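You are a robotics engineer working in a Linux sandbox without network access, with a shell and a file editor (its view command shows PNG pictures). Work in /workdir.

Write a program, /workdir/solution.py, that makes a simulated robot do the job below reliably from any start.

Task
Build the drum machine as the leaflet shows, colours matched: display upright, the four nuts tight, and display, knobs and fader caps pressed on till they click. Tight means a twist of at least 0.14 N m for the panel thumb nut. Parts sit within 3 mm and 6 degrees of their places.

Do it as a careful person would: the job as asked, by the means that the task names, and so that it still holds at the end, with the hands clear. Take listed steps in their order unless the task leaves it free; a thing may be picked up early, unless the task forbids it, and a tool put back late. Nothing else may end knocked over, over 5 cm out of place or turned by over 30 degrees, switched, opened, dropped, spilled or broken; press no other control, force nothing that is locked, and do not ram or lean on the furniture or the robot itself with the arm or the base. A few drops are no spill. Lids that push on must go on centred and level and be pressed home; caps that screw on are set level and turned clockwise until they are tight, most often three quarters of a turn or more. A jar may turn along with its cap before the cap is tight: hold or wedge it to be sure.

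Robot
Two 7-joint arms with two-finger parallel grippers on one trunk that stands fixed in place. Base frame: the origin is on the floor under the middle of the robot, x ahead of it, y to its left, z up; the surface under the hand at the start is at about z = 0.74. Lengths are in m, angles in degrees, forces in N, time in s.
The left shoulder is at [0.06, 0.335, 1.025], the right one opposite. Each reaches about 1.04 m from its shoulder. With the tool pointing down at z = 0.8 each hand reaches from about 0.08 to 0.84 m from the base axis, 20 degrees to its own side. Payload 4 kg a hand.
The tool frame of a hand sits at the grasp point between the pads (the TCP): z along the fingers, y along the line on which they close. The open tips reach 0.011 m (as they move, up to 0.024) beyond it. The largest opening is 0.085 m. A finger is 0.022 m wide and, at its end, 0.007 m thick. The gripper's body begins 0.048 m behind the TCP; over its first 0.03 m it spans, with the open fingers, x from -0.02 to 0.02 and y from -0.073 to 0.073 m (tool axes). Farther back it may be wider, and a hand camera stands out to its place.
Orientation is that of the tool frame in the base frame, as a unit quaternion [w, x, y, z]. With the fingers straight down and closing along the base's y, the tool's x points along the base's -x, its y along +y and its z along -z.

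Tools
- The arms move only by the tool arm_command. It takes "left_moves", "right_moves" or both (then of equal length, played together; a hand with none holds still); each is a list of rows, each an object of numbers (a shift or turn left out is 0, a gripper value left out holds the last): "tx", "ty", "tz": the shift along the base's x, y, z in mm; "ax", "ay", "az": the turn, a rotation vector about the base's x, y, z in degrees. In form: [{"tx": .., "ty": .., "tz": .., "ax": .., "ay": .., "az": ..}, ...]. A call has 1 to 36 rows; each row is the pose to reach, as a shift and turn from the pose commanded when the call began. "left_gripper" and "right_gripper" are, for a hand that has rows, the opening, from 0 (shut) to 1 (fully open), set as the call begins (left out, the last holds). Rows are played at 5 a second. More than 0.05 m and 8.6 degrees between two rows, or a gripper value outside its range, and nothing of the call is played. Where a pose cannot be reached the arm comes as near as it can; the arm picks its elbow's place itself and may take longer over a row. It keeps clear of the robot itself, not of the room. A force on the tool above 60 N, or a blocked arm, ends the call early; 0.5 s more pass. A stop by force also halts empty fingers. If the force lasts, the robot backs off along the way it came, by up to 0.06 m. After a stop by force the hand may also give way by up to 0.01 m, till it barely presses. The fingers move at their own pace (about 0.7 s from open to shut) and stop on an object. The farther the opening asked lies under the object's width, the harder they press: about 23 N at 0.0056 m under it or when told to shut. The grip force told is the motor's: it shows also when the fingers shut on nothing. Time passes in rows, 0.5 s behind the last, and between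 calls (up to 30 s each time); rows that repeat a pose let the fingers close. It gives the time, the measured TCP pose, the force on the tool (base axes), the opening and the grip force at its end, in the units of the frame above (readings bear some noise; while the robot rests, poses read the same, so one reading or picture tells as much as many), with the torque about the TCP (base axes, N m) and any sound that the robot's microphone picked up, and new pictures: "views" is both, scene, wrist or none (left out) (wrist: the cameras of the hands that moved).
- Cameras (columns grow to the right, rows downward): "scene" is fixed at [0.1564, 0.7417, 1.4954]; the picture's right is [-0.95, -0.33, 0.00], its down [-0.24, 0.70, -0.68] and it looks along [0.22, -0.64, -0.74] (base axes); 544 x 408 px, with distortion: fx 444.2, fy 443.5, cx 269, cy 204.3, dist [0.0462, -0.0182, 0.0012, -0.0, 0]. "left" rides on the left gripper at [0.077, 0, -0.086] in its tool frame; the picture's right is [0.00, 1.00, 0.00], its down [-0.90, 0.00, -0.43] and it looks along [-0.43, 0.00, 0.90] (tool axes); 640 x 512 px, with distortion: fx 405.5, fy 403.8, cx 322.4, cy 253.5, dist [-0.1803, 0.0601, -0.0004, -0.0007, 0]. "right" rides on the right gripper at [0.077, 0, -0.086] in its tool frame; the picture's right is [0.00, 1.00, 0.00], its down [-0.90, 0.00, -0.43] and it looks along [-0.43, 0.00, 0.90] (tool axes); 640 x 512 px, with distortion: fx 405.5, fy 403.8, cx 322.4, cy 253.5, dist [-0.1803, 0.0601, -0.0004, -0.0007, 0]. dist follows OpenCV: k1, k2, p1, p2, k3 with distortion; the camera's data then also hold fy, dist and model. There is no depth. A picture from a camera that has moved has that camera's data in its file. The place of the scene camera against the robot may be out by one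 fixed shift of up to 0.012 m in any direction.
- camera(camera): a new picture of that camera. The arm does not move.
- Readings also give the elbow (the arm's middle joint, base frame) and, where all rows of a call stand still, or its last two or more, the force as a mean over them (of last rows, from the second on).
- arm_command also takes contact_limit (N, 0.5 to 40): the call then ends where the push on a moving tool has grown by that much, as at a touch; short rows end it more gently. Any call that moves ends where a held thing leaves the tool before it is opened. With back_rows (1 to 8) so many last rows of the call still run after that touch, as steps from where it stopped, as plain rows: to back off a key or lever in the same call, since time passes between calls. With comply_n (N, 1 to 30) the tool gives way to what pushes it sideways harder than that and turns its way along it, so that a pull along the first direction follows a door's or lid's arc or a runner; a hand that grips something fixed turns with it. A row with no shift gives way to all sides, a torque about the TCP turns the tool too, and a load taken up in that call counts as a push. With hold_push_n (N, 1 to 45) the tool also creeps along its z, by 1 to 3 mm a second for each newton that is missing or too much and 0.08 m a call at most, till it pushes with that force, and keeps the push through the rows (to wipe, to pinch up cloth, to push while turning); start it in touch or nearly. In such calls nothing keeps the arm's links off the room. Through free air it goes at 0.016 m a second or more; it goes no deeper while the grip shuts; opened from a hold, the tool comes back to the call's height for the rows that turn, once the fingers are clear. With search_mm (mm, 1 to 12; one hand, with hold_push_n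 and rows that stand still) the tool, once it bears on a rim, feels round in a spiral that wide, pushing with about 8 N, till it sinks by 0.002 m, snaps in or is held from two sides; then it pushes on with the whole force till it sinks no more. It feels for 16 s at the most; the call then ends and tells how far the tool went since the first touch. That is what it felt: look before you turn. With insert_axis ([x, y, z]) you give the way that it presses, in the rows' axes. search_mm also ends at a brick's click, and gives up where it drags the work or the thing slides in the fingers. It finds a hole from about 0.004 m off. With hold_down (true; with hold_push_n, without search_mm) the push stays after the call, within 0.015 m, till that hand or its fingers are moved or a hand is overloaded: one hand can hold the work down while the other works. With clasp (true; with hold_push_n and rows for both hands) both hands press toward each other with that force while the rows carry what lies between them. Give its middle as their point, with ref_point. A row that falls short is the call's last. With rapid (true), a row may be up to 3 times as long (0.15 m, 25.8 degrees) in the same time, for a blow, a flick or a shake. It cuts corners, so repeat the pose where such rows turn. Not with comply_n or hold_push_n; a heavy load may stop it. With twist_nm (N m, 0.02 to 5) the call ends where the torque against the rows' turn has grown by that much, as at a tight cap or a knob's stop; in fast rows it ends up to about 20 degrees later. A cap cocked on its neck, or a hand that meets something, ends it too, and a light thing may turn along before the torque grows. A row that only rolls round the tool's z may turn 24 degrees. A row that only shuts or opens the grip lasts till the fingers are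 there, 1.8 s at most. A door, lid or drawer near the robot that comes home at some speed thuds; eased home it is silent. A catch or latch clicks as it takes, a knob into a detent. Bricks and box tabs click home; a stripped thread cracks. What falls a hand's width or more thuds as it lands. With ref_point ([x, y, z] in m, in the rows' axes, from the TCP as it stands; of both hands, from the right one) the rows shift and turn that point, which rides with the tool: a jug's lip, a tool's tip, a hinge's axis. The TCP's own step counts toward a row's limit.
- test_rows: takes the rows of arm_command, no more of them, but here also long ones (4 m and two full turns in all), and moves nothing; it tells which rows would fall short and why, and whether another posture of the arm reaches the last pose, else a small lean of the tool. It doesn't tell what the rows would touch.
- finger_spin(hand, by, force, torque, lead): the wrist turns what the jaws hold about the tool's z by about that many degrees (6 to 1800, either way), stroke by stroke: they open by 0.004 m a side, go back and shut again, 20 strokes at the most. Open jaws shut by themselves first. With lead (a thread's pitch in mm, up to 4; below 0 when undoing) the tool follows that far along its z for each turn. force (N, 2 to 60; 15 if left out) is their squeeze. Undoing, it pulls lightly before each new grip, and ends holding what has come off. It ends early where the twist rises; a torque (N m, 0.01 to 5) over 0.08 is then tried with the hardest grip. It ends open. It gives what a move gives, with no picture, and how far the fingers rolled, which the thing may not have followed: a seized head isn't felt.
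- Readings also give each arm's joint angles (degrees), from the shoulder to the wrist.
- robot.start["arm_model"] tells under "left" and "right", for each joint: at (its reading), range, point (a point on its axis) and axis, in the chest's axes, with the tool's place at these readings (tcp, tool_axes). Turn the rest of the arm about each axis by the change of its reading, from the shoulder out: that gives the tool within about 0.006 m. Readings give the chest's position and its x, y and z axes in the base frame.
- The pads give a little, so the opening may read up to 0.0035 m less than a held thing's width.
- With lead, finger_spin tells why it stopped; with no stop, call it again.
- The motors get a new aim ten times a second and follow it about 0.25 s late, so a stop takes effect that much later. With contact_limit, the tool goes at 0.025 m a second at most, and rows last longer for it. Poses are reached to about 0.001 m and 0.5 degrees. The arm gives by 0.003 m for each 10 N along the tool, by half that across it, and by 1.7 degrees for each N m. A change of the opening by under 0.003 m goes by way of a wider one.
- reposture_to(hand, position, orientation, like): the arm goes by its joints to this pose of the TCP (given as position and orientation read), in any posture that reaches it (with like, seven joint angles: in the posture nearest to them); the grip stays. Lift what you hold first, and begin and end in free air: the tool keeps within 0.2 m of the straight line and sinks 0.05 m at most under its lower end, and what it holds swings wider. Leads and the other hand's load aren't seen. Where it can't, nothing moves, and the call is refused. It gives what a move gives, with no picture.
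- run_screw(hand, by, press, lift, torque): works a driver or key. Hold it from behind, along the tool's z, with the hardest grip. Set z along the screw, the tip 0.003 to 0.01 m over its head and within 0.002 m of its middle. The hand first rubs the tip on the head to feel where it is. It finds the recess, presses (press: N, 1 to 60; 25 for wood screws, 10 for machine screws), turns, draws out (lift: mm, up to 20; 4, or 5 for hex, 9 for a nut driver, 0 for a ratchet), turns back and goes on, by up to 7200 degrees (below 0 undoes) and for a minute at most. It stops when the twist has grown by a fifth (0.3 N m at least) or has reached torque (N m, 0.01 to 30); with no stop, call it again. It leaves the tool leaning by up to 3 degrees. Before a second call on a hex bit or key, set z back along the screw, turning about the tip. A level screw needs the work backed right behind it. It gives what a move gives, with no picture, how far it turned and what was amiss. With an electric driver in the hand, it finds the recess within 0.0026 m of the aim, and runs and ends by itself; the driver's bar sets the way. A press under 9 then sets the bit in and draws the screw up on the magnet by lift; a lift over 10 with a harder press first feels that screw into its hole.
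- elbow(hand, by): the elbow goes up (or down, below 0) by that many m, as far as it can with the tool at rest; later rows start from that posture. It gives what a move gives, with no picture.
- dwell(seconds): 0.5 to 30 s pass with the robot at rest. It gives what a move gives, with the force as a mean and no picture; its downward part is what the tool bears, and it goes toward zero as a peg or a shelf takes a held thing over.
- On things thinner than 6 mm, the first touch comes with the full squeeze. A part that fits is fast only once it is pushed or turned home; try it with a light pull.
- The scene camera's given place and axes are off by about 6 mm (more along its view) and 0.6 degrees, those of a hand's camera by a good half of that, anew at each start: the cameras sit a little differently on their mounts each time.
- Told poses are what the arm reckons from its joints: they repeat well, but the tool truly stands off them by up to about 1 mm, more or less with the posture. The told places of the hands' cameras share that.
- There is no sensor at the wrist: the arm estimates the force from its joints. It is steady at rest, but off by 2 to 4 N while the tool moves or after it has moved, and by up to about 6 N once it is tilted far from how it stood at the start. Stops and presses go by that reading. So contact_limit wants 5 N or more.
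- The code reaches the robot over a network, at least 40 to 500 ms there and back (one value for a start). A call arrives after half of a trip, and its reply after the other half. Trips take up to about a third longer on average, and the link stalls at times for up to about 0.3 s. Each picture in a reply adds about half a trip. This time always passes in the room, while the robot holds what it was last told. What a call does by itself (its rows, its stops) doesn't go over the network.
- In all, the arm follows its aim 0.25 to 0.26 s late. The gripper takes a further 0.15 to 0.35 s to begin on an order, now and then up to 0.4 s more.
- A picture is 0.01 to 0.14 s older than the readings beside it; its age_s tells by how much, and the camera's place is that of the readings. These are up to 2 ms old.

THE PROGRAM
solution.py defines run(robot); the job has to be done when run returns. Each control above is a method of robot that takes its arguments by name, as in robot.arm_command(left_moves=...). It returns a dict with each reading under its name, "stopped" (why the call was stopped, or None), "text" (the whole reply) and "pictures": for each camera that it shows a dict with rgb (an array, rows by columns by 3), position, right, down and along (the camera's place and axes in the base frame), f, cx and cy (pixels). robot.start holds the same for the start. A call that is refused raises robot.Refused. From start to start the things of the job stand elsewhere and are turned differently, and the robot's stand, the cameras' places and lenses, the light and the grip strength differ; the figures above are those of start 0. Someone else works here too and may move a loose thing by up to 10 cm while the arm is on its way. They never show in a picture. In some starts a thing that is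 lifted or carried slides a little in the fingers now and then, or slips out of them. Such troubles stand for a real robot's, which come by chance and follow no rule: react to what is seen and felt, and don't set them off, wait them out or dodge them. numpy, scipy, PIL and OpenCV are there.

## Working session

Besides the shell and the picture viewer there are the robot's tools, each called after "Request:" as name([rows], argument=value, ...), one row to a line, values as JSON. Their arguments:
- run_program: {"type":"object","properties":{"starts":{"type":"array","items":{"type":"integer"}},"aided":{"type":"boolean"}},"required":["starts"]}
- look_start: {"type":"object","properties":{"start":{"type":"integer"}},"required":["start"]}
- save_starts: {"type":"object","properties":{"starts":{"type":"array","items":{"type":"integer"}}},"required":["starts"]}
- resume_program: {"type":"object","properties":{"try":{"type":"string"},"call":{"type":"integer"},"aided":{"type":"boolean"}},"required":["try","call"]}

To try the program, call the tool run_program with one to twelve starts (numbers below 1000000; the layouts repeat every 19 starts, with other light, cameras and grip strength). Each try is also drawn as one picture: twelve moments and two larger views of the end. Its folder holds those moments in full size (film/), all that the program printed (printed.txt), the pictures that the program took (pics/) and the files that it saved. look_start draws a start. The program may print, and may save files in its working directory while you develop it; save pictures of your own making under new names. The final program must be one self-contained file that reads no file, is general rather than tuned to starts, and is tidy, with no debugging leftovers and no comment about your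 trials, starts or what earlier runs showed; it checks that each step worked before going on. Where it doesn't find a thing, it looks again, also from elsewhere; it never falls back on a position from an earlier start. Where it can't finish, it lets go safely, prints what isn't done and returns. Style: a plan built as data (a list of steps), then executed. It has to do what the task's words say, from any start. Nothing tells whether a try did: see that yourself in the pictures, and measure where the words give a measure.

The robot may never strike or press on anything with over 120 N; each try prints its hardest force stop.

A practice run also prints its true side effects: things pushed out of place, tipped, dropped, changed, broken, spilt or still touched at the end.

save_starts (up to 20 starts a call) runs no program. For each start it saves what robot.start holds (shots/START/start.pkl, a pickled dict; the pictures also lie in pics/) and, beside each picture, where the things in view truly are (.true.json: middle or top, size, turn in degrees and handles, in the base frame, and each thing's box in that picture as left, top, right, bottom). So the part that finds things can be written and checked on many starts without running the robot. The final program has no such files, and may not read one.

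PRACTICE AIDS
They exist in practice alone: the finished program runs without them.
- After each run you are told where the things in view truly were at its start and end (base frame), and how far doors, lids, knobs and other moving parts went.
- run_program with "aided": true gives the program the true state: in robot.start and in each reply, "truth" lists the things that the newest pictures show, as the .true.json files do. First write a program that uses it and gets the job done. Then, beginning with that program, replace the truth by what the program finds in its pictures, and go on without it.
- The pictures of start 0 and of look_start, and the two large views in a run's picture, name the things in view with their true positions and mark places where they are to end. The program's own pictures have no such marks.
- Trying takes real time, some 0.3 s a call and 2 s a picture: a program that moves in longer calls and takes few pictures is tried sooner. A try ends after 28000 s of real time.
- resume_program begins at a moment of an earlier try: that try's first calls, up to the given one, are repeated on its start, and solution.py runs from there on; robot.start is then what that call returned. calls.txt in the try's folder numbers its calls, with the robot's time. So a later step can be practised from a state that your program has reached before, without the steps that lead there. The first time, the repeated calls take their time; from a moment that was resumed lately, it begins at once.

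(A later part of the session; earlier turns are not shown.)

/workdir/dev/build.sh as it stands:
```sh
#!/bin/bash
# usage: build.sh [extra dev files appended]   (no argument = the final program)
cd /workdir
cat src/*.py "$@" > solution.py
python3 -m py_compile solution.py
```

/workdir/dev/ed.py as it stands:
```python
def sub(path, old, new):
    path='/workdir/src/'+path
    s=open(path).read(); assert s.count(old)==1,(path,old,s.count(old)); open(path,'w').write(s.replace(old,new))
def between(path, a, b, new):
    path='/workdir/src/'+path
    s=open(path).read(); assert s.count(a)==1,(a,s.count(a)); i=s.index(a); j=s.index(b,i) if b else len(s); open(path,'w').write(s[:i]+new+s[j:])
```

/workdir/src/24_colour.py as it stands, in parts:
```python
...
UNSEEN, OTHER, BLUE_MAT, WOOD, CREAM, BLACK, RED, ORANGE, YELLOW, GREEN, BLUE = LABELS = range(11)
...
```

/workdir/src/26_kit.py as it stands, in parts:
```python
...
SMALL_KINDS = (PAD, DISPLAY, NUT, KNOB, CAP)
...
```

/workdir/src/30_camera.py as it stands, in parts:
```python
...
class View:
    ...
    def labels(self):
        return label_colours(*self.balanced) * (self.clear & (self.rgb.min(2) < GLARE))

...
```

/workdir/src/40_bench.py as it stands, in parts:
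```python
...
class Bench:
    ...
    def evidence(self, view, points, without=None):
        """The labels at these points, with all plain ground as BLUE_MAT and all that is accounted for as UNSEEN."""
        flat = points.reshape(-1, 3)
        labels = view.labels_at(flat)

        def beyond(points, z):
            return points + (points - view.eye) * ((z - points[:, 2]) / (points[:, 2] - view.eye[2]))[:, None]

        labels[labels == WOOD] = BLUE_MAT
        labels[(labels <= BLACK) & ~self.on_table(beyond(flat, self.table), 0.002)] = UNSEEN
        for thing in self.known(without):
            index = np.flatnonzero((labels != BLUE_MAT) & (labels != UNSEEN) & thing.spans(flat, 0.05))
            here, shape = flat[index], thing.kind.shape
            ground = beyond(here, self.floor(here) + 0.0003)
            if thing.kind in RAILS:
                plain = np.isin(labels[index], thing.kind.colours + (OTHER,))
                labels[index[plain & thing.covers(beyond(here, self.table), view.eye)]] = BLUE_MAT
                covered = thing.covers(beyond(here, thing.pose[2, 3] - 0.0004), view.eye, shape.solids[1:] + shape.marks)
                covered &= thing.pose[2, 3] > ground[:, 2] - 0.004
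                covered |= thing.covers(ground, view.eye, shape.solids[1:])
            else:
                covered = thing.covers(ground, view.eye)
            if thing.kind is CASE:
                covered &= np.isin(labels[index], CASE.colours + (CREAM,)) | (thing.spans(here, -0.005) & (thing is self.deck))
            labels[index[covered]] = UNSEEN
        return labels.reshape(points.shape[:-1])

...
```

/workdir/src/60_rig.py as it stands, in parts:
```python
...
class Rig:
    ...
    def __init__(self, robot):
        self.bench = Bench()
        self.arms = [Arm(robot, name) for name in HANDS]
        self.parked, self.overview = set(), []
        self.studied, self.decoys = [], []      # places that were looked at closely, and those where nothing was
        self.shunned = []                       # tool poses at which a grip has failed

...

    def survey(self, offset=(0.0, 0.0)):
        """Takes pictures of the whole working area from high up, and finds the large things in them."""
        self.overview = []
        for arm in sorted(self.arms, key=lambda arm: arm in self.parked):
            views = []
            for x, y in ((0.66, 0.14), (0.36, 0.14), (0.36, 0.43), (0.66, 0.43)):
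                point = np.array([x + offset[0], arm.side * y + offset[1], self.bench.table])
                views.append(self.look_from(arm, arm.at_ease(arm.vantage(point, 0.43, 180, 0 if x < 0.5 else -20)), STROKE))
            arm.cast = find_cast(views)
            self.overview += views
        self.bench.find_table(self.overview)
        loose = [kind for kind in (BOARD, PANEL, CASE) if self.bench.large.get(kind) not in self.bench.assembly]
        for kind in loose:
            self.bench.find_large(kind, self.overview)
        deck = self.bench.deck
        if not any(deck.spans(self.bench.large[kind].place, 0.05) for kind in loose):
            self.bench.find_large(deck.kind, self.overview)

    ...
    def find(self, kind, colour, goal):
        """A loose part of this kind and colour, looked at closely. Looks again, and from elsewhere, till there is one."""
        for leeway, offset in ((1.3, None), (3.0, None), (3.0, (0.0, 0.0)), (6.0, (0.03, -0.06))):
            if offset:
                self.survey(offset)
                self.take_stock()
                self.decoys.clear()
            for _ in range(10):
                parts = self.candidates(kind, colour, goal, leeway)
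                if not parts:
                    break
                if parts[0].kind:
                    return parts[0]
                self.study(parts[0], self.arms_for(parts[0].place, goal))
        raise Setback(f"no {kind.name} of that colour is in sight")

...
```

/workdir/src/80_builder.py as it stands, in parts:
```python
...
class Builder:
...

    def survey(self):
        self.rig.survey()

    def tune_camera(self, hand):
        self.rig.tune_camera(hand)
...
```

```bash
cd /workdir; grep -n "\*\*\|!!" "view/m_3 v slip drop move big.txt" | head -40; grep -n -A40 "STEP fit the blue knob" "view/log_3 v slip drop move big.txt" | cut -c1-260; grep -n "stock" "view/log_3 v slip drop move big.txt" | head -3 | cut -c1-400
```

```text
1:** [161] slip knob
4:** [180] slip knob
5:** [180] drop knob at [ 0.551 -0.092  0.749] 0
7:** [299] moved pad
8:** [347] slip pad
9:** [368] moved pad
11:** [535] moved pad
13:** [809] moved nut
20:** [1661] slip nut
21:** [1949] slip knob
25:** [2008] slip knob
26:** [2008] drop knob at [ 0.589 -0.01   0.796] 6
28:** [2105] moved fader cap
31:** [2232] moved fader cap
37:** [2577] moved fader cap
39:** [2649] moved fader cap
46:** [2737] slip fader cap
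48:** [2837] moved fader cap
49:** [2843] moved fader cap
302:[1991 #517] STEP fit the blue knob
303-[1997 #519]     seen 2v at [518, -267, 758]: 1.91 e0.69 blue knob [518, -267, 758] t0 | 1.65 e0.92 blue knob [518, -267, 756] t180
304-[1997 #519]   plan blue knob [518, -267, 758] t0: right seat cost0.1 w0.018/0.026 lean0
305-[2000 #520]     confirm s0.64 [-0.0, 0.0, 0.0] hd-1.4 t0.0
306-[2005 #522]     grasped w0.01743541779356897
307-[2009 #524]     arm_comma right  [574.3, -21.8, 850.5] F [0, 0, 0] w 0 ['the held thing left the tool']
308-[2009 #524] !! SETBACK what the hand held has slipped out
309-[2026 #531]     seen 2v at [488, -359, 758]: 1.97 e0.79  fader cap [487, -358, 756] t0 | 1.74 e0.77  fader cap [487, -358, 756] t179
310-[2032 #533]     seen 2v at [513, -403, 758]: 1.98 e0.80  fader cap [512, -403, 756] t0 | 1.74 e0.78  fader cap [512, -403, 756] t179
311-[2037 #535]     seen 2v at [555, -332, 758]: 1.98 e0.78  fader cap [555, -332, 756] t0 | 1.72 e0.75  fader cap [555, -332, 756] t180
312-[2071 #544]   case [629.2, -8.4, 748.7] hd-88.8 t0.0 stock 17: k15@487,-358 k15@512,-403 k15@555,-332
313-[2106 #553]   case [629.2, -8.3, 748.6] hd-88.8 t0.0 stock 17: k15@487,-358 k15@512,-403 k15@555,-332
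314-[2106 #553] !! SETBACK no knob of that colour is in sight
315-[2140 #562]   case [629.2, -8.3, 748.7] hd-88.8 t0.0 stock 18: k15@487,-358 k15@512,-403 k15@555,-332 k18@478,-460
316-[2150 #565]     seen 2v at [478, -460, 749]: 1.99 e0.79  fader cap [478, -460, 747] t1 | 1.75 e0.77  fader cap [478, -460, 747] t179
317-[2185 #574]   case [629.2, -8.3, 748.6] hd-88.8 t0.0 stock 18: k15@487,-358 k15@512,-403 k15@555,-332 k15@478,-460
318-[2185 #574] !! SETBACK no knob of that colour is in sight
319-[2219 #583]   case [629.2, -8.3, 748.5] hd-88.8 t0.0 stock 18: k15@487,-358 k15@512,-403 k15@555,-332 k15@478,-460
320-[2253 #592]   case [629.2, -8.3, 748.6] hd-88.8 t0.0 stock 18: k15@487,-358 k15@512,-403 k15@555,-332 k15@478,-460
321-[2253 #592] !! SETBACK no knob of that colour is in sight
322-[2287 #601]   case [629.2, -8.3, 748.5] hd-88.8 t0.0 stock 19: k15@487,-358 k15@512,-403 k15@555,-332 k15@478,-460 k19@428,-425
323-[2293 #603]     seen 2v at [428, -425, 749]: 1.98 e0.78  fader cap [427, -425, 747] t1 | 1.76 e0.78  fader cap [427, -425, 747] t179
324-[2328 #612]   case [629.2, -8.3, 748.6] hd-88.8 t0.0 stock 19: k15@487,-358 k15@512,-403 k15@555,-332 k15@478,-460 k15@427,-425
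325-[2328 #612] !! SETBACK no knob of that colour is in sight
326-[2362 #621]   case [629.2, -8.3, 748.5] hd-88.8 t0.0 stock 19: k15@487,-358 k15@512,-403 k15@555,-332 k15@478,-460 k15@427,-425
327-[2397 #630]   case [629.2, -8.3, 748.6] hd-88.8 t0.0 stock 19: k15@487,-358 k15@512,-403 k15@555,-332 k15@478,-460 k15@427,-425
328-[2397 #630] !! SETBACK no knob of that colour is in sight
329-[2431 #639]   case [629.2, -8.3, 748.5] hd-88.8 t0.0 stock 19: k15@487,-358 k15@512,-403 k15@555,-332 k15@478,-460 k15@427,-425
330-[2465 #648]   case [629.2, -8.3, 748.6] hd-88.8 t0.0 stock 19: k15@487,-358 k15@512,-403 k15@555,-332 k15@478,-460 k15@427,-425
331-[2465 #648] !! SETBACK no knob of that colour is in sight
332-[2499 #657]   case [629.2, -8.3, 748.5] hd-88.8 t0.0 stock 19: k15@487,-358 k15@512,-403 k15@555,-332 k15@478,-460 k15@427,-425
333-[2533 #666]   case [629.2, -8.3, 748.6] hd-88.8 t0.0 stock 19: k15@487,-358 k15@512,-403 k15@555,-332 k15@478,-460 k15@427,-425
334-[2533 #666] !! SETBACK no knob of that colour is in sight
335-[2567 #675]   case [629.2, -8.3, 748.5] hd-88.8 t0.0 stock 19: k15@487,-358 k15@512,-403 k15@555,-332 k15@478,-460 k15@427,-425
336-[2602 #684]   case [629.2, -8.3, 748.6] hd-88.8 t0.0 stock 19: k15@487,-358 k15@512,-403 k15@555,-332 k15@478,-460 k15@427,-425
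337-[2602 #684] !! SETBACK no knob of that colour is in sight
338-[2635 #693]   case [629.2, -8.3, 748.5] hd-88.8 t0.0 stock 20: k15@487,-358 k15@512,-403 k15@555,-332 k15@478,-460 k15@427,-425 k12@365,-433
339-[2670 #702]   case [629.2, -8.3, 748.6] hd-88.8 t0.0 stock 20: k15@487,-358 k15@512,-403 k15@555,-332 k15@478,-460 k15@427,-425 k12@366,-434
340-[2680 #705]     seen 2v at [366, -434, 749]: 1.79 e0.63  fader cap [360, -437, 747] t1 | 1.53 e0.58  fader cap [361, -437, 748] t179
341-[2680 #705] !! SETBACK no knob of that colour is in sight
342:[2680 #705] FAILED STEP fit the blue knob
343-[2680 #705] STEP fit the left fader cap
344-[2680 #705]   plan  fader cap [555, -332, 756] t0: right stage [492.0, -110.0, 749.2] hd60.0 t0.0 cost0.7 w0.020/0.028 lean0
345-[2688 #706]     confirm s0.00 [0.0, -0.0, 0.0] hd0.0 t0.0
346-[2688 #706] !! SETBACK the fader cap is not where it was
347-[2688 #706]   plan  fader cap [487, -358, 756] t0: right stage [492.0, -118.0, 749.2] hd180.0 t0.0 cost0.4 w0.020/0.028 lean0
348-[2693 #707]     confirm s0.83 [-0.1, 0.0, -0.0] hd0.2 t0.0
349-[2698 #709]     grasped w0.019619225902962285
350-[2709 #714]   plan  fader cap [512, -403, 756] t0: right stage [492.0, -178.0, 749.2] hd180.0 t0.0 cost0.1 w0.020/0.028 lean0
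351-[2713 #715]     confirm s0.00 [0.0, 0.0, 0.0] hd0.0 t0.0
352-[2713 #715] !! SETBACK the fader cap is not where it was
353-[2713 #715]   plan  fader cap [427, -425, 747] t0: right stage [492.0, -178.0, 749.2] hd0.0 t0.0 cost0.6 w0.020/0.028 lean0
354-[2720 #716]     confirm s0.00 [0.0, -0.0, 0.0] hd0.0 t0.0
355-[2720 #716] !! SETBACK the fader cap is not where it was
356-[2720 #716]   plan  fader cap [478, -460, 747] t0: right stage [492.0, -178.0, 749.2] hd180.0 t0.0 cost0.6 w0.020/0.028 lean0
357-[2727 #717]     confirm s0.00 [0.0, -0.0, 0.0] hd0.0 t0.0
358-[2727 #717] !! SETBACK the fader cap is not where it was
359-[2727 #717]   plan  fader cap [360, -437, 747] t0: right stage [492.0, -178.0, 749.2] hd180.0 t0.0 cost0.0 w0.020/0.028 lean0
360-[2730 #718]     confirm s0.63 [0.2, -0.1, -0.0] hd-0.3 t0.0
361-[2734 #720]     grasped w0.019725635917493857
362-[2759 #728]     seen 2v at [492, -118, 757]: 2.03 e0.81  fader cap [492, -118, 756] t0 | 1.80 e0.79  fader cap [492, -118, 756] t180
363-[2759 #728]   plan  fader cap [492, -118, 756] t0: left seat cost0.5 w0.020/0.028 lean0
364-[2764 #729]     confirm s0.88 [0.0, -0.0, -0.0] hd0.3 t0.0
365-[2768 #731]     grasped w0.019661058427631502
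366-[2775 #733]     in hand [-0.1, 0.0, -0.1] hd-0.0 t0.0
367-[2775 #733]     confirm>deck s0.92 [0.0, 0.0, -0.0] hd-0.0 t0.0
368-[2777 #734]     lowered True [0.1, -0.0, 1.2] hd0.0 t0.0 F[0, 0, 0]
369-[2780 #735]     arm_comma left {'hold_push_n': 15} [669.8, 39.8, 805.5] F [0, 0, 0] w 0.019661058427631502 ['heard: snap']
370-[2783 #737] STEP fit the middle fader cap
371-[2790 #739]     seen 2v at [492, -178, 757]: 2.02 e0.83  fader cap [492, -178, 756] t0 | 1.78 e0.79  fader cap [492, -178, 756] t180
372-[2790 #739]   plan  fader cap [492, -178, 756] t0: left seat cost0.3 w0.020/0.028 lean0
373-[2793 #740]     confirm s0.82 [-0.0, -0.0, -0.0] hd0.3 t0.0
374-[2798 #742]     grasped w0.01960207696597069
375-[2804 #744]     in hand [0.1, -0.0, -0.1] hd0.0 t0.0
376-[2804 #744]     confirm>deck s0.83 [0.1, -0.0, 0.0] hd0.0 t0.0
377-[2807 #745]     lowered True [-0.1, 0.0, 1.2] hd-0.0 t0.0 F[0, 0, 0]
378-[2810 #746]     arm_comma left {'hold_push_n': 15} [641.4, 60.2, 805.5] F [0, 0, 0] w 0.01960207696597069 ['heard: snap']
379-[2813 #748] STEP fit the right fader cap
380-[2826 #751]     seen 2v at [555, -332, 756]: 
381-[2841 #756]     seen 2v at [506, -307, 758]: 
382-[2854 #761]     seen 2v at [437, -282, 749]: 1.99 e0.81  fader cap [437, -282, 747] t0 | 1.76 e0.80  fader cap [437, -282, 747] t180
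7:[97 #22]   case [680.2, -7.2, 748.7] hd-88.8 t0.0 stock 18: k29@428,103 k16@488,-359 k15@513,-403 k14@555,-332 r35@421,387 r35@517,202 r19@540,-15 o35@447,299 o33@525,325 y36@526,113 y32@538,262 y21@421,-61 y21@485,-4 y21@537,-89 y20@482,-85 y17@548,22 g21@423,-182 b20@518,-267
312:[2071 #544]   case [629.2, -8.4, 748.7] hd-88.8 t0.0 stock 17: k15@487,-358 k15@512,-403 k15@555,-332
313:[2106 #553]   case [629.2, -8.3, 748.6] hd-88.8 t0.0 stock 17: k15@487,-358 k15@512,-403 k15@555,-332
```

```bash
cd /workdir/dev; python3 - <<'E'
from ed import *
sub('40_bench.py','''            labels[index[covered]] = UNSEEN
''','''            elif thing.kind in SMALL_KINDS:
                covered &= (labels[index] < BLACK) | (np.abs(labels[index].astype(int) - thing.colour) < 2)
            labels[index[covered]] = UNSEEN
''')
sub('60_rig.py','''    def survey(self, offset=(0.0, 0.0)):
        """Takes pictures of the whole working area from high up, and finds the large things in them."""
        self.overview = []
''','''    def survey(self):
        """Takes pictures of the whole working area, each time from a little elsewhere, and finds the large things in them."""
        self.overview, offset = [], next(self.offsets)
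''')
sub('60_rig.py','''        self.parked, self.overview = set(), []
''','''        self.parked, self.overview = set(), []
        self.offsets = itertools.cycle([(0.0, 0.0), (0.03, -0.05), (-0.02, 0.05)])
''')
between('60_rig.py','''        for leeway, offset in (''','''            for _ in range(10):''','''        looks = [], [], [partial(self.search_near, goal)], [self.decoys.clear, self.survey, self.take_stock]
        for leeway, actions in zip((1.3, 2.5, 2.5, 6.0), looks):
            for action in actions:
                action()
''')
E
cd ..; N=12 dev/mk.sh "3 v slip drop move big" "7 v many drop move"
```

```text
== 3 v slip drop move big
fit the blue knob: no knob of that colour is in sight
fit the blue knob: no knob of that colour is in sight
fit the blue knob: no knob of that colour is in sight
fit the blue knob: no knob of that colour is in sight
fit the blue knob: no knob of that colour is in sight
FAILED STEP fit the blue knob
fit the left fader cap: the fader cap is not where it was
fit the left fader cap: the fader cap is not where it was
fit the left fader cap: the fader cap is not where it was
The drum machine is built.
time 2640.8499999996952
END t=2641 calls=713 pics=362 cpu=289 bad=['knob']
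repostures 0
== 7 v many drop move
fit the front left nut: what the hand held has slipped out
** [2189] moved knob
fit the green knob: the grip did not take
** [2277] drop knob at [ 0.523 -0.199  0.749] 0
fit the blue knob: what the hand held has slipped out
** [2337] moved fader cap
fit the left fader cap: the grip did not take
** [2421] drop fader cap at [ 0.431 -0.209  0.744] 38
fit the right fader cap: what the hand held has slipped out
The drum machine is built.
time 2496.7999999998665
END t=2497 calls=736 pics=363 cpu=259 bad=[]
repostures 0
```

```bash
cd /workdir; grep -n "\*\*\|!!" "view/m_3 v slip drop move big.txt" | tail -12; grep -n -A22 "STEP fit the blue knob" "view/log_3 v slip drop move big.txt" | cut -c1-220; git -C /workdir status 2>/dev/null | head -2; diff -rq src dev/src_v021
```

```text
7:** [299] moved pad
8:** [347] slip pad
9:** [368] moved pad
11:** [535] moved pad
13:** [809] moved nut
20:** [1661] slip nut
21:** [1949] slip knob
25:** [2008] slip knob
26:** [2008] drop knob at [ 0.589 -0.01   0.796] 6
28:** [2053] moved fader cap
30:** [2121] moved fader cap
33:** [2213] moved fader cap
302:[1991 #517] STEP fit the blue knob
303-[1997 #519]     seen 2v at [518, -267, 758]: 1.91 e0.69 blue knob [518, -267, 758] t0 | 1.65 e0.92 blue knob [518, -267, 756] t180
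304-[1997 #519]   plan blue knob [518, -267, 758] t0: right seat cost0.1 w0.018/0.026 lean0
305-[2000 #520]     confirm s0.64 [-0.0, 0.0, 0.0] hd-1.4 t0.0
306-[2005 #522]     grasped w0.01743541779356897
307-[2009 #524]     arm_comma right  [574.3, -21.8, 850.5] F [0, 0, 0] w 0 ['the held thing left the tool']
308-[2009 #524] !! SETBACK what the hand held has slipped out
309-[2026 #531]     seen 2v at [488, -359, 758]: 1.97 e0.79  fader cap [487, -358, 756] t0 | 1.74 e0.77  fader cap [487, -358, 756] t179
310-[2032 #533]     seen 2v at [513, -403, 758]: 1.98 e0.80  fader cap [512, -403, 756] t0 | 1.74 e0.78  fader cap [512, -403, 756] t179
311-[2077 #545]   case [629.2, -8.3, 748.5] hd-88.8 t0.0 stock 18: k15@487,-358 k15@512,-403 k16@443,-450 k14@554,-331
312-[2087 #548]     seen 2v at [443, -450, 749]: 1.97 e0.80  fader cap [443, -450, 747] t1 | 1.74 e0.78  fader cap [443, -450, 747] t179
313-[2093 #550]     seen 2v at [554, -331, 758]: 1.93 e0.77  fader cap [555, -332, 756] t0 | 1.69 e0.75  fader cap [555, -332, 756] t180
314-[2093 #550] !! SETBACK no knob of that colour is in sight
315-[2137 #562]   case [629.2, -8.3, 748.4] hd-88.9 t0.0 stock 18: k15@487,-358 k15@512,-403 k15@443,-450 k15@555,-332
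316-[2137 #562] !! SETBACK no knob of that colour is in sight
317-[2182 #574]   case [629.2, -8.3, 748.5] hd-88.8 t0.0 stock 19: k15@487,-358 k15@512,-403 k15@443,-450 k15@555,-332 k19@379,-455
318-[2188 #576]     seen 2v at [379, -455, 749]: 1.98 e0.80  fader cap [379, -455, 747] t1 | 1.74 e0.78  fader cap [379, -455, 747] t179
319-[2188 #576] !! SETBACK no knob of that colour is in sight
320-[2234 #588]   case [629.2, -8.3, 748.6] hd-88.8 t0.0 stock 19: k15@487,-358 k15@512,-403 k15@443,-450 k15@555,-332 k15@379,-455
321-[2234 #588] !! SETBACK no knob of that colour is in sight
322-[2278 #600]   case [629.2, -8.3, 748.6] hd-88.8 t0.0 stock 20: k15@487,-358 k15@512,-403 k15@443,-450 k15@555,-332 k15@379,-455 k16@494,-270
323-[2285 #602]     seen 2v at [494, -270, 758]: 2.00 e0.82  fader cap [493, -270, 756] t0 | 1.78 e0.80  fader cap [493, -270, 756] t180
324-[2285 #602] !! SETBACK no knob of that colour is in sight
--
333:[2463 #650] FAILED STEP fit the blue knob
334-[2463 #650] STEP fit the left fader cap
335-[2463 #650]   plan  fader cap [493, -270, 756] t0: right stage [492.0, -90.0, 749.2] hd60.0 t0.0 cost0.6 w0.020/0.028 lean0
336-[2469 #651]     confirm s0.85 [0.1, 0.0, -0.0] hd0.3 t0.0
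337-[2474 #653]     grasped w0.019659632769815874
338-[2485 #658]   plan  fader cap [555, -332, 756] t0: right stage [492.0, -150.0, 749.2] hd60.0 t0.0 cost0.1 w0.020/0.028 lean0
339-[2488 #659]     confirm s0.00 [0.0, 0.0, 0.0] hd0.0 t0.0
340-[2488 #659] !! SETBACK the fader cap is not where it was
341-[2488 #659]   plan  fader cap [487, -358, 756] t0: right stage [492.0, -150.0, 749.2] hd180.0 t0.0 cost0.4 w0.020/0.028 lean0
342-[2493 #660]     confirm s0.83 [-0.1, 0.0, -0.0] hd0.2 t0.0
343-[2498 #662]     grasped w0.01961675357853703
344-[2509 #667]   plan  fader cap [512, -403, 756] t0: right stage [492.0, -210.0, 749.2] hd150.0 t0.0 cost0.1 w0.020/0.028 lean0
345-[2513 #668]     confirm s0.00 [0.0, 0.0, 0.0] hd0.0 t0.0
346-[2513 #668] !! SETBACK the fader cap is not where it was
347-[2513 #668]   plan  fader cap [443, -450, 747] t0: right stage [492.0, -210.0, 749.2] hd180.0 t0.0 cost0.3 w0.012/0.020 lean0
348-[2518 #669]     confirm s0.00 [0.0, 0.0, 0.0] hd0.0 t0.0
349-[2518 #669] !! SETBACK the fader cap is not where it was
350-[2518 #669]   plan  fader cap [379, -455, 747] t0: right stage [492.0, -210.0, 749.2] hd180.0 t0.0 cost0.3 w0.020/0.028 lean0
351-[2523 #670]     confirm s0.83 [0.1, 0.0, -0.0] hd0.9 t0.0
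352-[2528 #672]     grasped w0.019734429969818945
353-[2552 #680]     seen 2v at [492, -90, 757]: 1.93 e0.77  fader cap [492, -90, 756] t0 | 1.69 e0.74  fader cap [492, -90, 756] t180
354-[2552 #680]   plan  fader cap [492, -90, 756] t0: left seat cost0.4 w0.020/0.028 lean0
355-[2557 #681]     confirm s0.89 [0.0, 0.0, -0.0] hd0.3 t0.0
Files src/10_geometry.py and dev/src_v021/10_geometry.py differ
Files src/24_colour.py and dev/src_v021/24_colour.py differ
Files src/26_kit.py and dev/src_v021/26_kit.py differ
Files src/30_camera.py and dev/src_v021/30_camera.py differ
Files src/40_bench.py and dev/src_v021/40_bench.py differ
Files src/42_recognise.py and dev/src_v021/42_recognise.py differ
Files src/45_relief.py and dev/src_v021/45_relief.py differ
Files src/50_arm.py and dev/src_v021/50_arm.py differ
Files src/60_rig.py and dev/src_v021/60_rig.py differ
Files src/70_grips.py and dev/src_v021/70_grips.py differ
Files src/80_builder.py and dev/src_v021/80_builder.py differ
```

```bash
cd /workdir; dev/build.sh dev/trace.py; cp -r src dev/src_v022
```

```text
(no output)
```

Request:
run_program(starts=[39,40,42,43,44,45])

```text
start 39: the program ran to its end; ended at 1496 s after 475 calls; force stops 0; side effects: none; picture: runs/022_start39/film.png
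truly, at the start (base frame, m): drum machine case middle [0.48, -0.06, 0.769], turned -90.0 degrees; drum circuit board middle [0.5, 0.23, 0.776], turned -90.0 degrees; red drum pad middle [0.283, 0.348, 0.759], turned 1.0 degrees; orange drum pad middle [0.354, 0.024, 0.759], turned 155.0 degrees; yellow drum pad middle [0.276, -0.072, 0.759], turned 139.0 degrees; red drum pad middle [0.24, -0.009, 0.75], turned 74.0 degrees; orange drum pad middle [0.307, 0.205, 0.759], turned 157.0 degrees; yellow drum pad middle [0.255, 0.042, 0.756], turned -159.0 degrees; drum machine panel middle [0.497, -0.35, 0.777], turned -90.0 degrees; tempo display middle [0.245, 0.097, 0.751], turned 91.0 degrees; panel thumb nut middle [0.377, 0.15, 0.755], turned -21.0 degrees; panel thumb nut middle [0.339, -0.116, 0.755], turned -42.0 degrees; panel thumb nut middle [0.255, 0.188, 0.748], turned 16.0 degrees; panel thumb nut middle [0.608, -0.081, 0.749], turned 93.0 degrees; red encoder knob middle [0.229, -0.247, 0.749], turned -49.0 degrees; yellow encoder knob middle [0.378, -0.471, 0.758], turned -174.0 degrees
truly, at the end (base frame, m): drum machine case middle [0.48, -0.061, 0.769], turned -90.0 degrees; drum circuit board middle [0.48, -0.061, 0.776], turned -90.0 degrees; red drum pad middle [0.429, 0.01, 0.774], turned 1.0 degrees; orange drum pad middle [0.473, -0.033, 0.774], turned -179.0 degrees; yellow drum pad middle [0.43, -0.078, 0.774], turned 92.0 degrees; red drum pad middle [0.473, 0.011, 0.774], turned 90.0 degrees; orange drum pad middle [0.43, -0.033, 0.774], turned 92.0 degrees; yellow drum pad middle [0.474, -0.078, 0.774], turned -90.0 degrees; drum machine panel middle [0.48, -0.061, 0.791], turned -89.0 degrees; tempo display middle [0.526, -0.13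, 0.772], turned -89.0 degrees; panel thumb nut middle [0.407, 0.051, 0.784], turned -49.0 degrees; panel thumb nut middle [0.551, 0.052, 0.784], turned -110.0 degrees; panel thumb nut middle [0.408, -0.173, 0.784], turned -67.0 degrees; panel thumb nut middle [0.552, -0.172, 0.784], turned -12.0 degrees; red encoder knob middle [0.525, 0.013, 0.788], turned -21.0 degrees; yellow encoder knob middle [0.525, -0.021, 0.788], turned -105.0 degrees
The drum machine is built.
time 1496.0

start 40: the program ran to its end; ended at 1868 s after 492 calls; force stops 0; side effects: none; picture: runs/022_start40/film.png
truly, at the start (base frame, m): drum machine case middle [0.595, 0.098, 0.769], turned -89.0 degrees; drum circuit board middle [0.611, 0.388, 0.776], turned -89.0 degrees; red drum pad middle [0.493, 0.313, 0.759], turned 89.0 degrees; orange drum pad middle [0.455, 0.364, 0.759], turned -102.0 degrees; yellow drum pad middle [0.457, 0.527, 0.758], turned 116.0 degrees; red drum pad middle [0.42, 0.254, 0.759], turned -166.0 degrees; orange drum pad middle [0.389, 0.373, 0.759], turned 95.0 degrees; yellow drum pad middle [0.341, 0.475, 0.75], turned -160.0 degrees; drum machine panel middle [0.615, -0.192, 0.777], turned -89.0 degrees; tempo display middle [0.341, 0.069, 0.749], turned 167.0 degrees; panel thumb nut middle [0.365, 0.329, 0.749], turned 87.0 degrees; panel thumb nut middle [0.326, -0.163, 0.746], turned 177.0 degrees; panel thumb nut middle [0.353, 0.027, 0.746], turned 3.0 degrees; panel thumb nut middle [0.34, 0.184, 0.746], turned -12.0 degrees; red encoder knob middle [0.463, 0.107, 0.758], turned 44.0 degrees; yellow encoder knob middle [0.486, -0.218, 0.758], turned -88.0 degrees
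truly, at the end (base frame, m): drum machine case middle [0.596, 0.099, 0.769], turned -90.0 degrees; drum circuit board middle [0.596, 0.099, 0.776], turned -90.0 degrees; red drum pad middle [0.59, 0.171, 0.774], turned 90.0 degrees; orange drum pad middle [0.59, 0.127, 0.774], turned -90.0 degrees; yellow drum pad middle [0.546, 0.083, 0.774], turned 0.0 degrees; red drum pad middle [0.546, 0.171, 0.774], turned 180.0 degrees; orange drum pad middle [0.546, 0.127, 0.774], turned 90.0 degrees; yellow drum pad middle [0.59, 0.083, 0.774], turned 180.0 degrees; drum machine panel middle [0.596, 0.1, 0.791], turned -90.0 degrees; tempo display middle [0.642, 0.03, 0.772], turned -90.0 degrees; panel thumb nut middle [0.668, -0.012, 0.784], turned -25.0 degrees; panel thumb nut middle [0.524, -0.013, 0.784], turned 158.0 degrees; panel thumb nut middle [0.523, 0.211, 0.784], turned 6.0 degrees; panel thumb nut middle [0.667, 0.212, 0.784], turned -13.0 degrees; red encoder knob middle [0.642, 0.173, 0.788], turned 50.0 degrees; yellow encoder knob middle [0.642, 0.139, 0.788], turned -61.0 degrees
fit the display: there is no way to bring the display to its place
fit the rear right nut: the grip did not take
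fit the rear right nut: the grip did not take
fit the rear right nut: the grip did not take
fit the rear right nut: the grip did not take
fit the green knob: there is no way to bring the knob to its place
The drum machine is built.
time 1867.3

start 42: the program ran to its end; ended at 1539 s after 478 calls; force stops 0; side effects: none; picture: runs/022_start42/film.png
truly, at the start (base frame, m): drum machine case middle [0.53, 0.14, 0.769], turned -90.0 degrees; drum circuit board middle [0.55, 0.43, 0.776], turned -90.0 degrees; red drum pad middle [0.305, 0.497, 0.757], turned 75.0 degrees; orange drum pad middle [0.418, 0.424, 0.759], turned -165.0 degrees; yellow drum pad middle [0.285, 0.207, 0.75], turned 100.0 degrees; red drum pad middle [0.41, 0.348, 0.759], turned 31.0 degrees; orange drum pad middle [0.387, 0.54, 0.759], turned -172.0 degrees; yellow drum pad middle [0.318, 0.094, 0.759], turned 139.0 degrees; drum machine panel middle [0.547, -0.15, 0.777], turned -90.0 degrees; tempo display middle [0.287, 0.155, 0.749], turned 98.0 degrees; panel thumb nut middle [0.361, 0.28, 0.755], turned 140.0 degrees; panel thumb nut middle [0.28, 0.355, 0.746], turned 53.0 degrees; panel thumb nut middle [0.323, -0.195, 0.755], turned 44.0 degrees; panel thumb nut middle [0.416, 0.006, 0.755], turned -118.0 degrees; red encoder knob middle [0.335, 0.003, 0.758], turned -65.0 degrees; yellow encoder knob middle [0.345, -0.068, 0.758], turned -26.0 degrees
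truly, at the end (base frame, m): drum machine case middle [0.53, 0.14, 0.769], turned -91.0 degrees; drum circuit board middle [0.53, 0.14, 0.776], turned -91.0 degrees; red drum pad middle [0.481, 0.213, 0.774], turned -1.0 degrees; orange drum pad middle [0.525, 0.168, 0.774], turned 179.0 degrees; yellow drum pad middle [0.48, 0.125, 0.774], turned 89.0 degrees; orange drum pad middle [0.481, 0.169, 0.774], turned 89.0 degrees; yellow drum pad middle [0.524, 0.124, 0.774], turned 89.0 degrees; drum machine panel middle [0.53, 0.14, 0.791], turned -91.0 degrees; tempo display middle [0.575, 0.07, 0.772], turned -91.0 degrees; panel thumb nut middle [0.603, 0.251, 0.784], turned 106.0 degrees; panel thumb nut middle [0.601, 0.027, 0.784], turned -13.0 degrees; panel thumb nut middle [0.459, 0.253, 0.784], turned 82.0 degrees; panel thumb nut middle [0.457, 0.029, 0.784], turned -161.0 degrees; green encoder knob middle [0.576, 0.145, 0.788], turned -138.0 degrees; blue encoder knob middle [0.576, 0.111, 0.788], turned 44.0 degrees; fader cap middle [0.517, 0.072, 0.786], turned -91.0 degrees
fit the rear orange pad: what the hand held has slipped out
fit the panel: what the hand held has slipped out
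The drum machine is built.
time 1538.6

start 43: the program ran to its end; ended at 1564 s after 479 calls; force stops 0; side effects: none; picture: runs/022_start43/film.png
truly, at the start (base frame, m): drum machine case middle [0.53, 0.09, 0.769], turned -90.0 degrees; drum circuit board middle [0.55, 0.38, 0.776], turned -90.0 degrees; red drum pad middle [0.423, 0.426, 0.759], turned -172.0 degrees; orange drum pad middle [0.374, 0.351, 0.759], turned 18.0 degrees; yellow drum pad middle [0.366, 0.257, 0.759], turned -78.0 degrees; red drum pad middle [0.417, 0.492, 0.759], turned -52.0 degrees; orange drum pad middle [0.291, 0.459, 0.75], turned -172.0 degrees; yellow drum pad middle [0.305, 0.352, 0.756], turned -85.0 degrees; drum machine panel middle [0.547, -0.2, 0.777], turned -90.0 degrees; tempo display middle [0.298, 0.147, 0.753], turned -175.0 degrees; panel thumb nut middle [0.376, 0.303, 0.755], turned 127.0 degrees; panel thumb nut middle [0.358, 0.171, 0.755], turned -108.0 degrees; panel thumb nut middle [0.288, 0.27, 0.746], turned -148.0 degrees; panel thumb nut middle [0.42, 0.13, 0.755], turned 85.0 degrees; red encoder knob middle [0.34, -0.227, 0.758], turned -121.0 degrees; yellow encoder knob middle [0.303, -0.031, 0.749], turned 117.0 degrees
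truly, at the end (base frame, m): drum machine case middle [0.529, 0.09, 0.769], turned -90.0 degrees; drum circuit board middle [0.529, 0.091, 0.776], turned -90.0 degrees; red drum pad middle [0.523, 0.163, 0.774], turned -180.0 degrees; orange drum pad middle [0.523, 0.119, 0.774], turned 0.0 degrees; yellow drum pad middle [0.523, 0.075, 0.774], turned -90.0 degrees; red drum pad middle [0.479, 0.163, 0.774], turned -90.0 degrees; orange drum pad middle [0.479, 0.119, 0.774], turned 90.0 degrees; yellow drum pad middle [0.479, 0.075, 0.774], turned -90.0 degrees; drum machine panel middle [0.529, 0.091, 0.791], turned -90.0 degrees; tempo display middle [0.575, 0.022, 0.772], turned -90.0 degrees; panel thumb nut middle [0.458, -0.022, 0.784], turned 54.0 degrees; panel thumb nut middle [0.602, -0.021, 0.784], turned -141.0 degrees; panel thumb nut middle [0.457, 0.202, 0.784], turned 154.0 degrees; blue encoder knob middle [0.575, 0.063, 0.788], turned -129.0 degrees; fader cap middle [0.517, 0.023, 0.786], turned 90.0 degrees; fader cap middle [0.489, 0.044, 0.786], turned -90.0 degrees
The drum machine is built.
time 1563.8

start 44: the program ran to its end; ended at 1621 s after 506 calls; force stops 0; side effects: none; picture: runs/022_start44/film.png
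truly, at the start (base frame, m): drum machine case middle [0.48, -0.01, 0.769], turned -90.0 degrees; drum circuit board middle [0.5, 0.28, 0.776], turned -90.0 degrees; red drum pad middle [0.281, 0.136, 0.759], turned -74.0 degrees; orange drum pad middle [0.234, 0.273, 0.75], turned -94.0 degrees; yellow drum pad middle [0.302, 0.4, 0.759], turned 173.0 degrees; red drum pad middle [0.31, 0.197, 0.759], turned -87.0 degrees; orange drum pad middle [0.25, 0.404, 0.755], turned -82.0 degrees; yellow drum pad middle [0.258, 0.02, 0.757], turned -56.0 degrees; drum machine panel middle [0.497, -0.3, 0.777], turned -90.0 degrees; tempo display middle [0.366, 0.194, 0.758], turned -150.0 degrees; panel thumb nut middle [0.252, 0.332, 0.749], turned 89.0 degrees; panel thumb nut middle [0.22, -0.327, 0.746], turned 36.0 degrees; panel thumb nut middle [0.37, -0.054, 0.755], turned -94.0 degrees; panel thumb nut middle [0.245, -0.07, 0.746], turned 143.0 degrees; red encoder knob middle [0.268, -0.212, 0.758], turned 145.0 degrees; yellow encoder knob middle [0.311, -0.27, 0.758], turned 57.0 degrees
truly, at the end (base frame, m): drum machine case middle [0.481, -0.01, 0.769], turned -90.0 degrees; drum circuit board middle [0.481, -0.01, 0.776], turned -90.0 degrees; red drum pad middle [0.431, 0.062, 0.774], turned 0.0 degrees; orange drum pad middle [0.431, 0.018, 0.774], turned -90.0 degrees; yellow drum pad middle [0.475, -0.026, 0.774], turned 179.0 degrees; red drum pad middle [0.475, 0.061, 0.774], turned -90.0 degrees; orange drum pad middle [0.475, 0.018, 0.774], turned 180.0 degrees; yellow drum pad middle [0.431, -0.026, 0.774], turned -91.0 degrees; drum machine panel middle [0.481, -0.01, 0.791], turned -90.0 degrees; tempo display middle [0.526, -0.08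, 0.772], turned -91.0 degrees; panel thumb nut middle [0.552, -0.122, 0.784], turned 174.0 degrees; panel thumb nut middle [0.408, -0.122, 0.784], turned 38.0 degrees; panel thumb nut middle [0.409, 0.102, 0.784], turned -128.0 degrees; panel thumb nut middle [0.553, 0.102, 0.784], turned 84.0 degrees; red encoder knob middle [0.527, 0.063, 0.788], turned -177.0 degrees; yellow encoder knob middle [0.527, 0.029, 0.788], turned 98.0 degrees
fit the rear right nut: the grip did not take
fit the rear right nut: the grip did not take
fit the rear right nut: the grip did not take
fit the rear right nut: the grip did not take
The drum machine is built.
time 1621.4

start 45: the program ran to its end; ended at 1462 s after 434 calls; force stops 0; side effects: none; picture: runs/022_start45/film.png
truly, at the start (base frame, m): drum machine case middle [0.53, 0.14, 0.769], turned -90.0 degrees; drum circuit board middle [0.55, 0.43, 0.776], turned -90.0 degrees; red drum pad middle [0.407, 0.273, 0.759], turned 156.0 degrees; orange drum pad middle [0.356, 0.517, 0.759], turned 177.0 degrees; yellow drum pad middle [0.297, 0.428, 0.755], turned 11.0 degrees; red drum pad middle [0.33, 0.081, 0.759], turned 6.0 degrees; orange drum pad middle [0.341, 0.199, 0.759], turned -157.0 degrees; yellow drum pad middle [0.435, 0.555, 0.759], turned 47.0 degrees; drum machine panel middle [0.547, -0.15, 0.777], turned -90.0 degrees; tempo display middle [0.299, -0.017, 0.753], turned 71.0 degrees; panel thumb nut middle [0.288, 0.188, 0.746], turned -106.0 degrees; panel thumb nut middle [0.389, 0.035, 0.755], turned 73.0 degrees; panel thumb nut middle [0.358, 0.343, 0.755], turned -41.0 degrees; panel thumb nut middle [0.283, -0.089, 0.746], turned 5.0 degrees; red encoder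 knob middle [0.411, -0.21, 0.758], turned 125.0 degrees; yellow encoder knob middle [0.327, -0.238, 0.758], turned -131.0 degrees
truly, at the end (base frame, m): drum machine case middle [0.531, 0.14, 0.769], turned -90.0 degrees; drum circuit board middle [0.532, 0.139, 0.776], turned -90.0 degrees; red drum pad middle [0.526, 0.211, 0.774], turned 180.0 degrees; orange drum pad middle [0.482, 0.168, 0.774], turned 90.0 degrees; yellow drum pad middle [0.482, 0.123, 0.774], turned -1.0 degrees; red drum pad middle [0.482, 0.211, 0.774], turned 90.0 degrees; orange drum pad middle [0.526, 0.167, 0.774], turned 179.0 degrees; yellow drum pad middle [0.526, 0.123, 0.774], turned -1.0 degrees; drum machine panel middle [0.532, 0.139, 0.791], turned -90.0 degrees; tempo display middle [0.578, 0.07, 0.772], turned -90.0 degrees; panel thumb nut middle [0.603, 0.027, 0.784], turned -166.0 degrees; panel thumb nut middle [0.459, 0.028, 0.784], turned 48.0 degrees; panel thumb nut middle [0.46, 0.252, 0.784], turned 33.0 degrees; red encoder knob middle [0.578, 0.213, 0.788], turned 172.0 degrees; yellow encoder knob middle [0.578, 0.179, 0.788], turned -105.0 degrees; green encoder knob middle [0.578, 0.145, 0.788], turned -159.0 degrees
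The drum machine is built.
time 1461.4
```

```bash
cd /workdir; ls runs/022_start39 runs/022_start39/film; for r in runs/022_*; do echo "== $r"; grep -n "SETBACK\|FAILED\|REFUSED\|does not look\|lowered False\|pressed" $r/log.txt | cut -c1-150; grep -c snap $r/log.txt; grep finger_sp $r/log.txt | sed "s/.*'fingers rolled: \([0-9.]*\)'.*\(stopped\|'\]\).*/\1 \2/" | tr '\n' ';'; echo; tail -1 $r/log.txt; done
```

```text
runs/022_start39:
calls.txt
film
film.png
log.txt
pics
printed.txt
replies.pkl
solution.py

runs/022_start39/film:
00_0s.png
01_44s.png
02_97s.png
03_151s.png
04_215s.png
05_308s.png
06_487s.png
07_680s.png
08_897s.png
09_1075s.png
10_1300s.png
11_1496s.png
== runs/022_start39
8
282.0 '];390.0 '];204.0 '];325.0 '];2.0 '];
[1496 #475] END cpu 41
== runs/022_start40
102:[454 #128] !! SETBACK there is no way to bring the display to its place
200:[1253 #332] !! SETBACK the grip did not take
204:[1288 #340] !! SETBACK the grip did not take
209:[1328 #349] !! SETBACK the grip did not take
213:[1363 #357] !! SETBACK the grip did not take
267:[1702 #438] !! SETBACK there is no way to bring the knob to its place
8
283.0 '];424.0 '];289.0 '];375.0 '];
[1867 #492] END cpu 64
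== runs/022_start42
36:[184 #55] !! SETBACK what the hand held has slipped out
113:[461 #155] !! SETBACK what the hand held has slipped out
140:[628 #204]     does not look seated
8
450.0 '];2.0 '];254.0 '];450.0 '];22.0 '];192.0 '];
[1539 #478] END cpu 40
== runs/022_start43
8
354.0 '];450.0 '];2.0 '];416.0 '];273.0 '];
[1564 #479] END cpu 41
== runs/022_start44
133:[551 #181]     does not look seated
199:[1099 #330] !! SETBACK the grip did not take
203:[1117 #336] !! SETBACK the grip did not take
207:[1134 #342] !! SETBACK the grip did not take
211:[1153 #348] !! SETBACK the grip did not take
8
450.0 '];55.0 '];354.0 '];303.0 '];364.0 '];
[1621 #506] END cpu 45
== runs/022_start45
172:[896 #265]     does not look seated
8
366.0 '];214.0 '];220.0 '];169.0 '];
[1461 #434] END cpu 38
```

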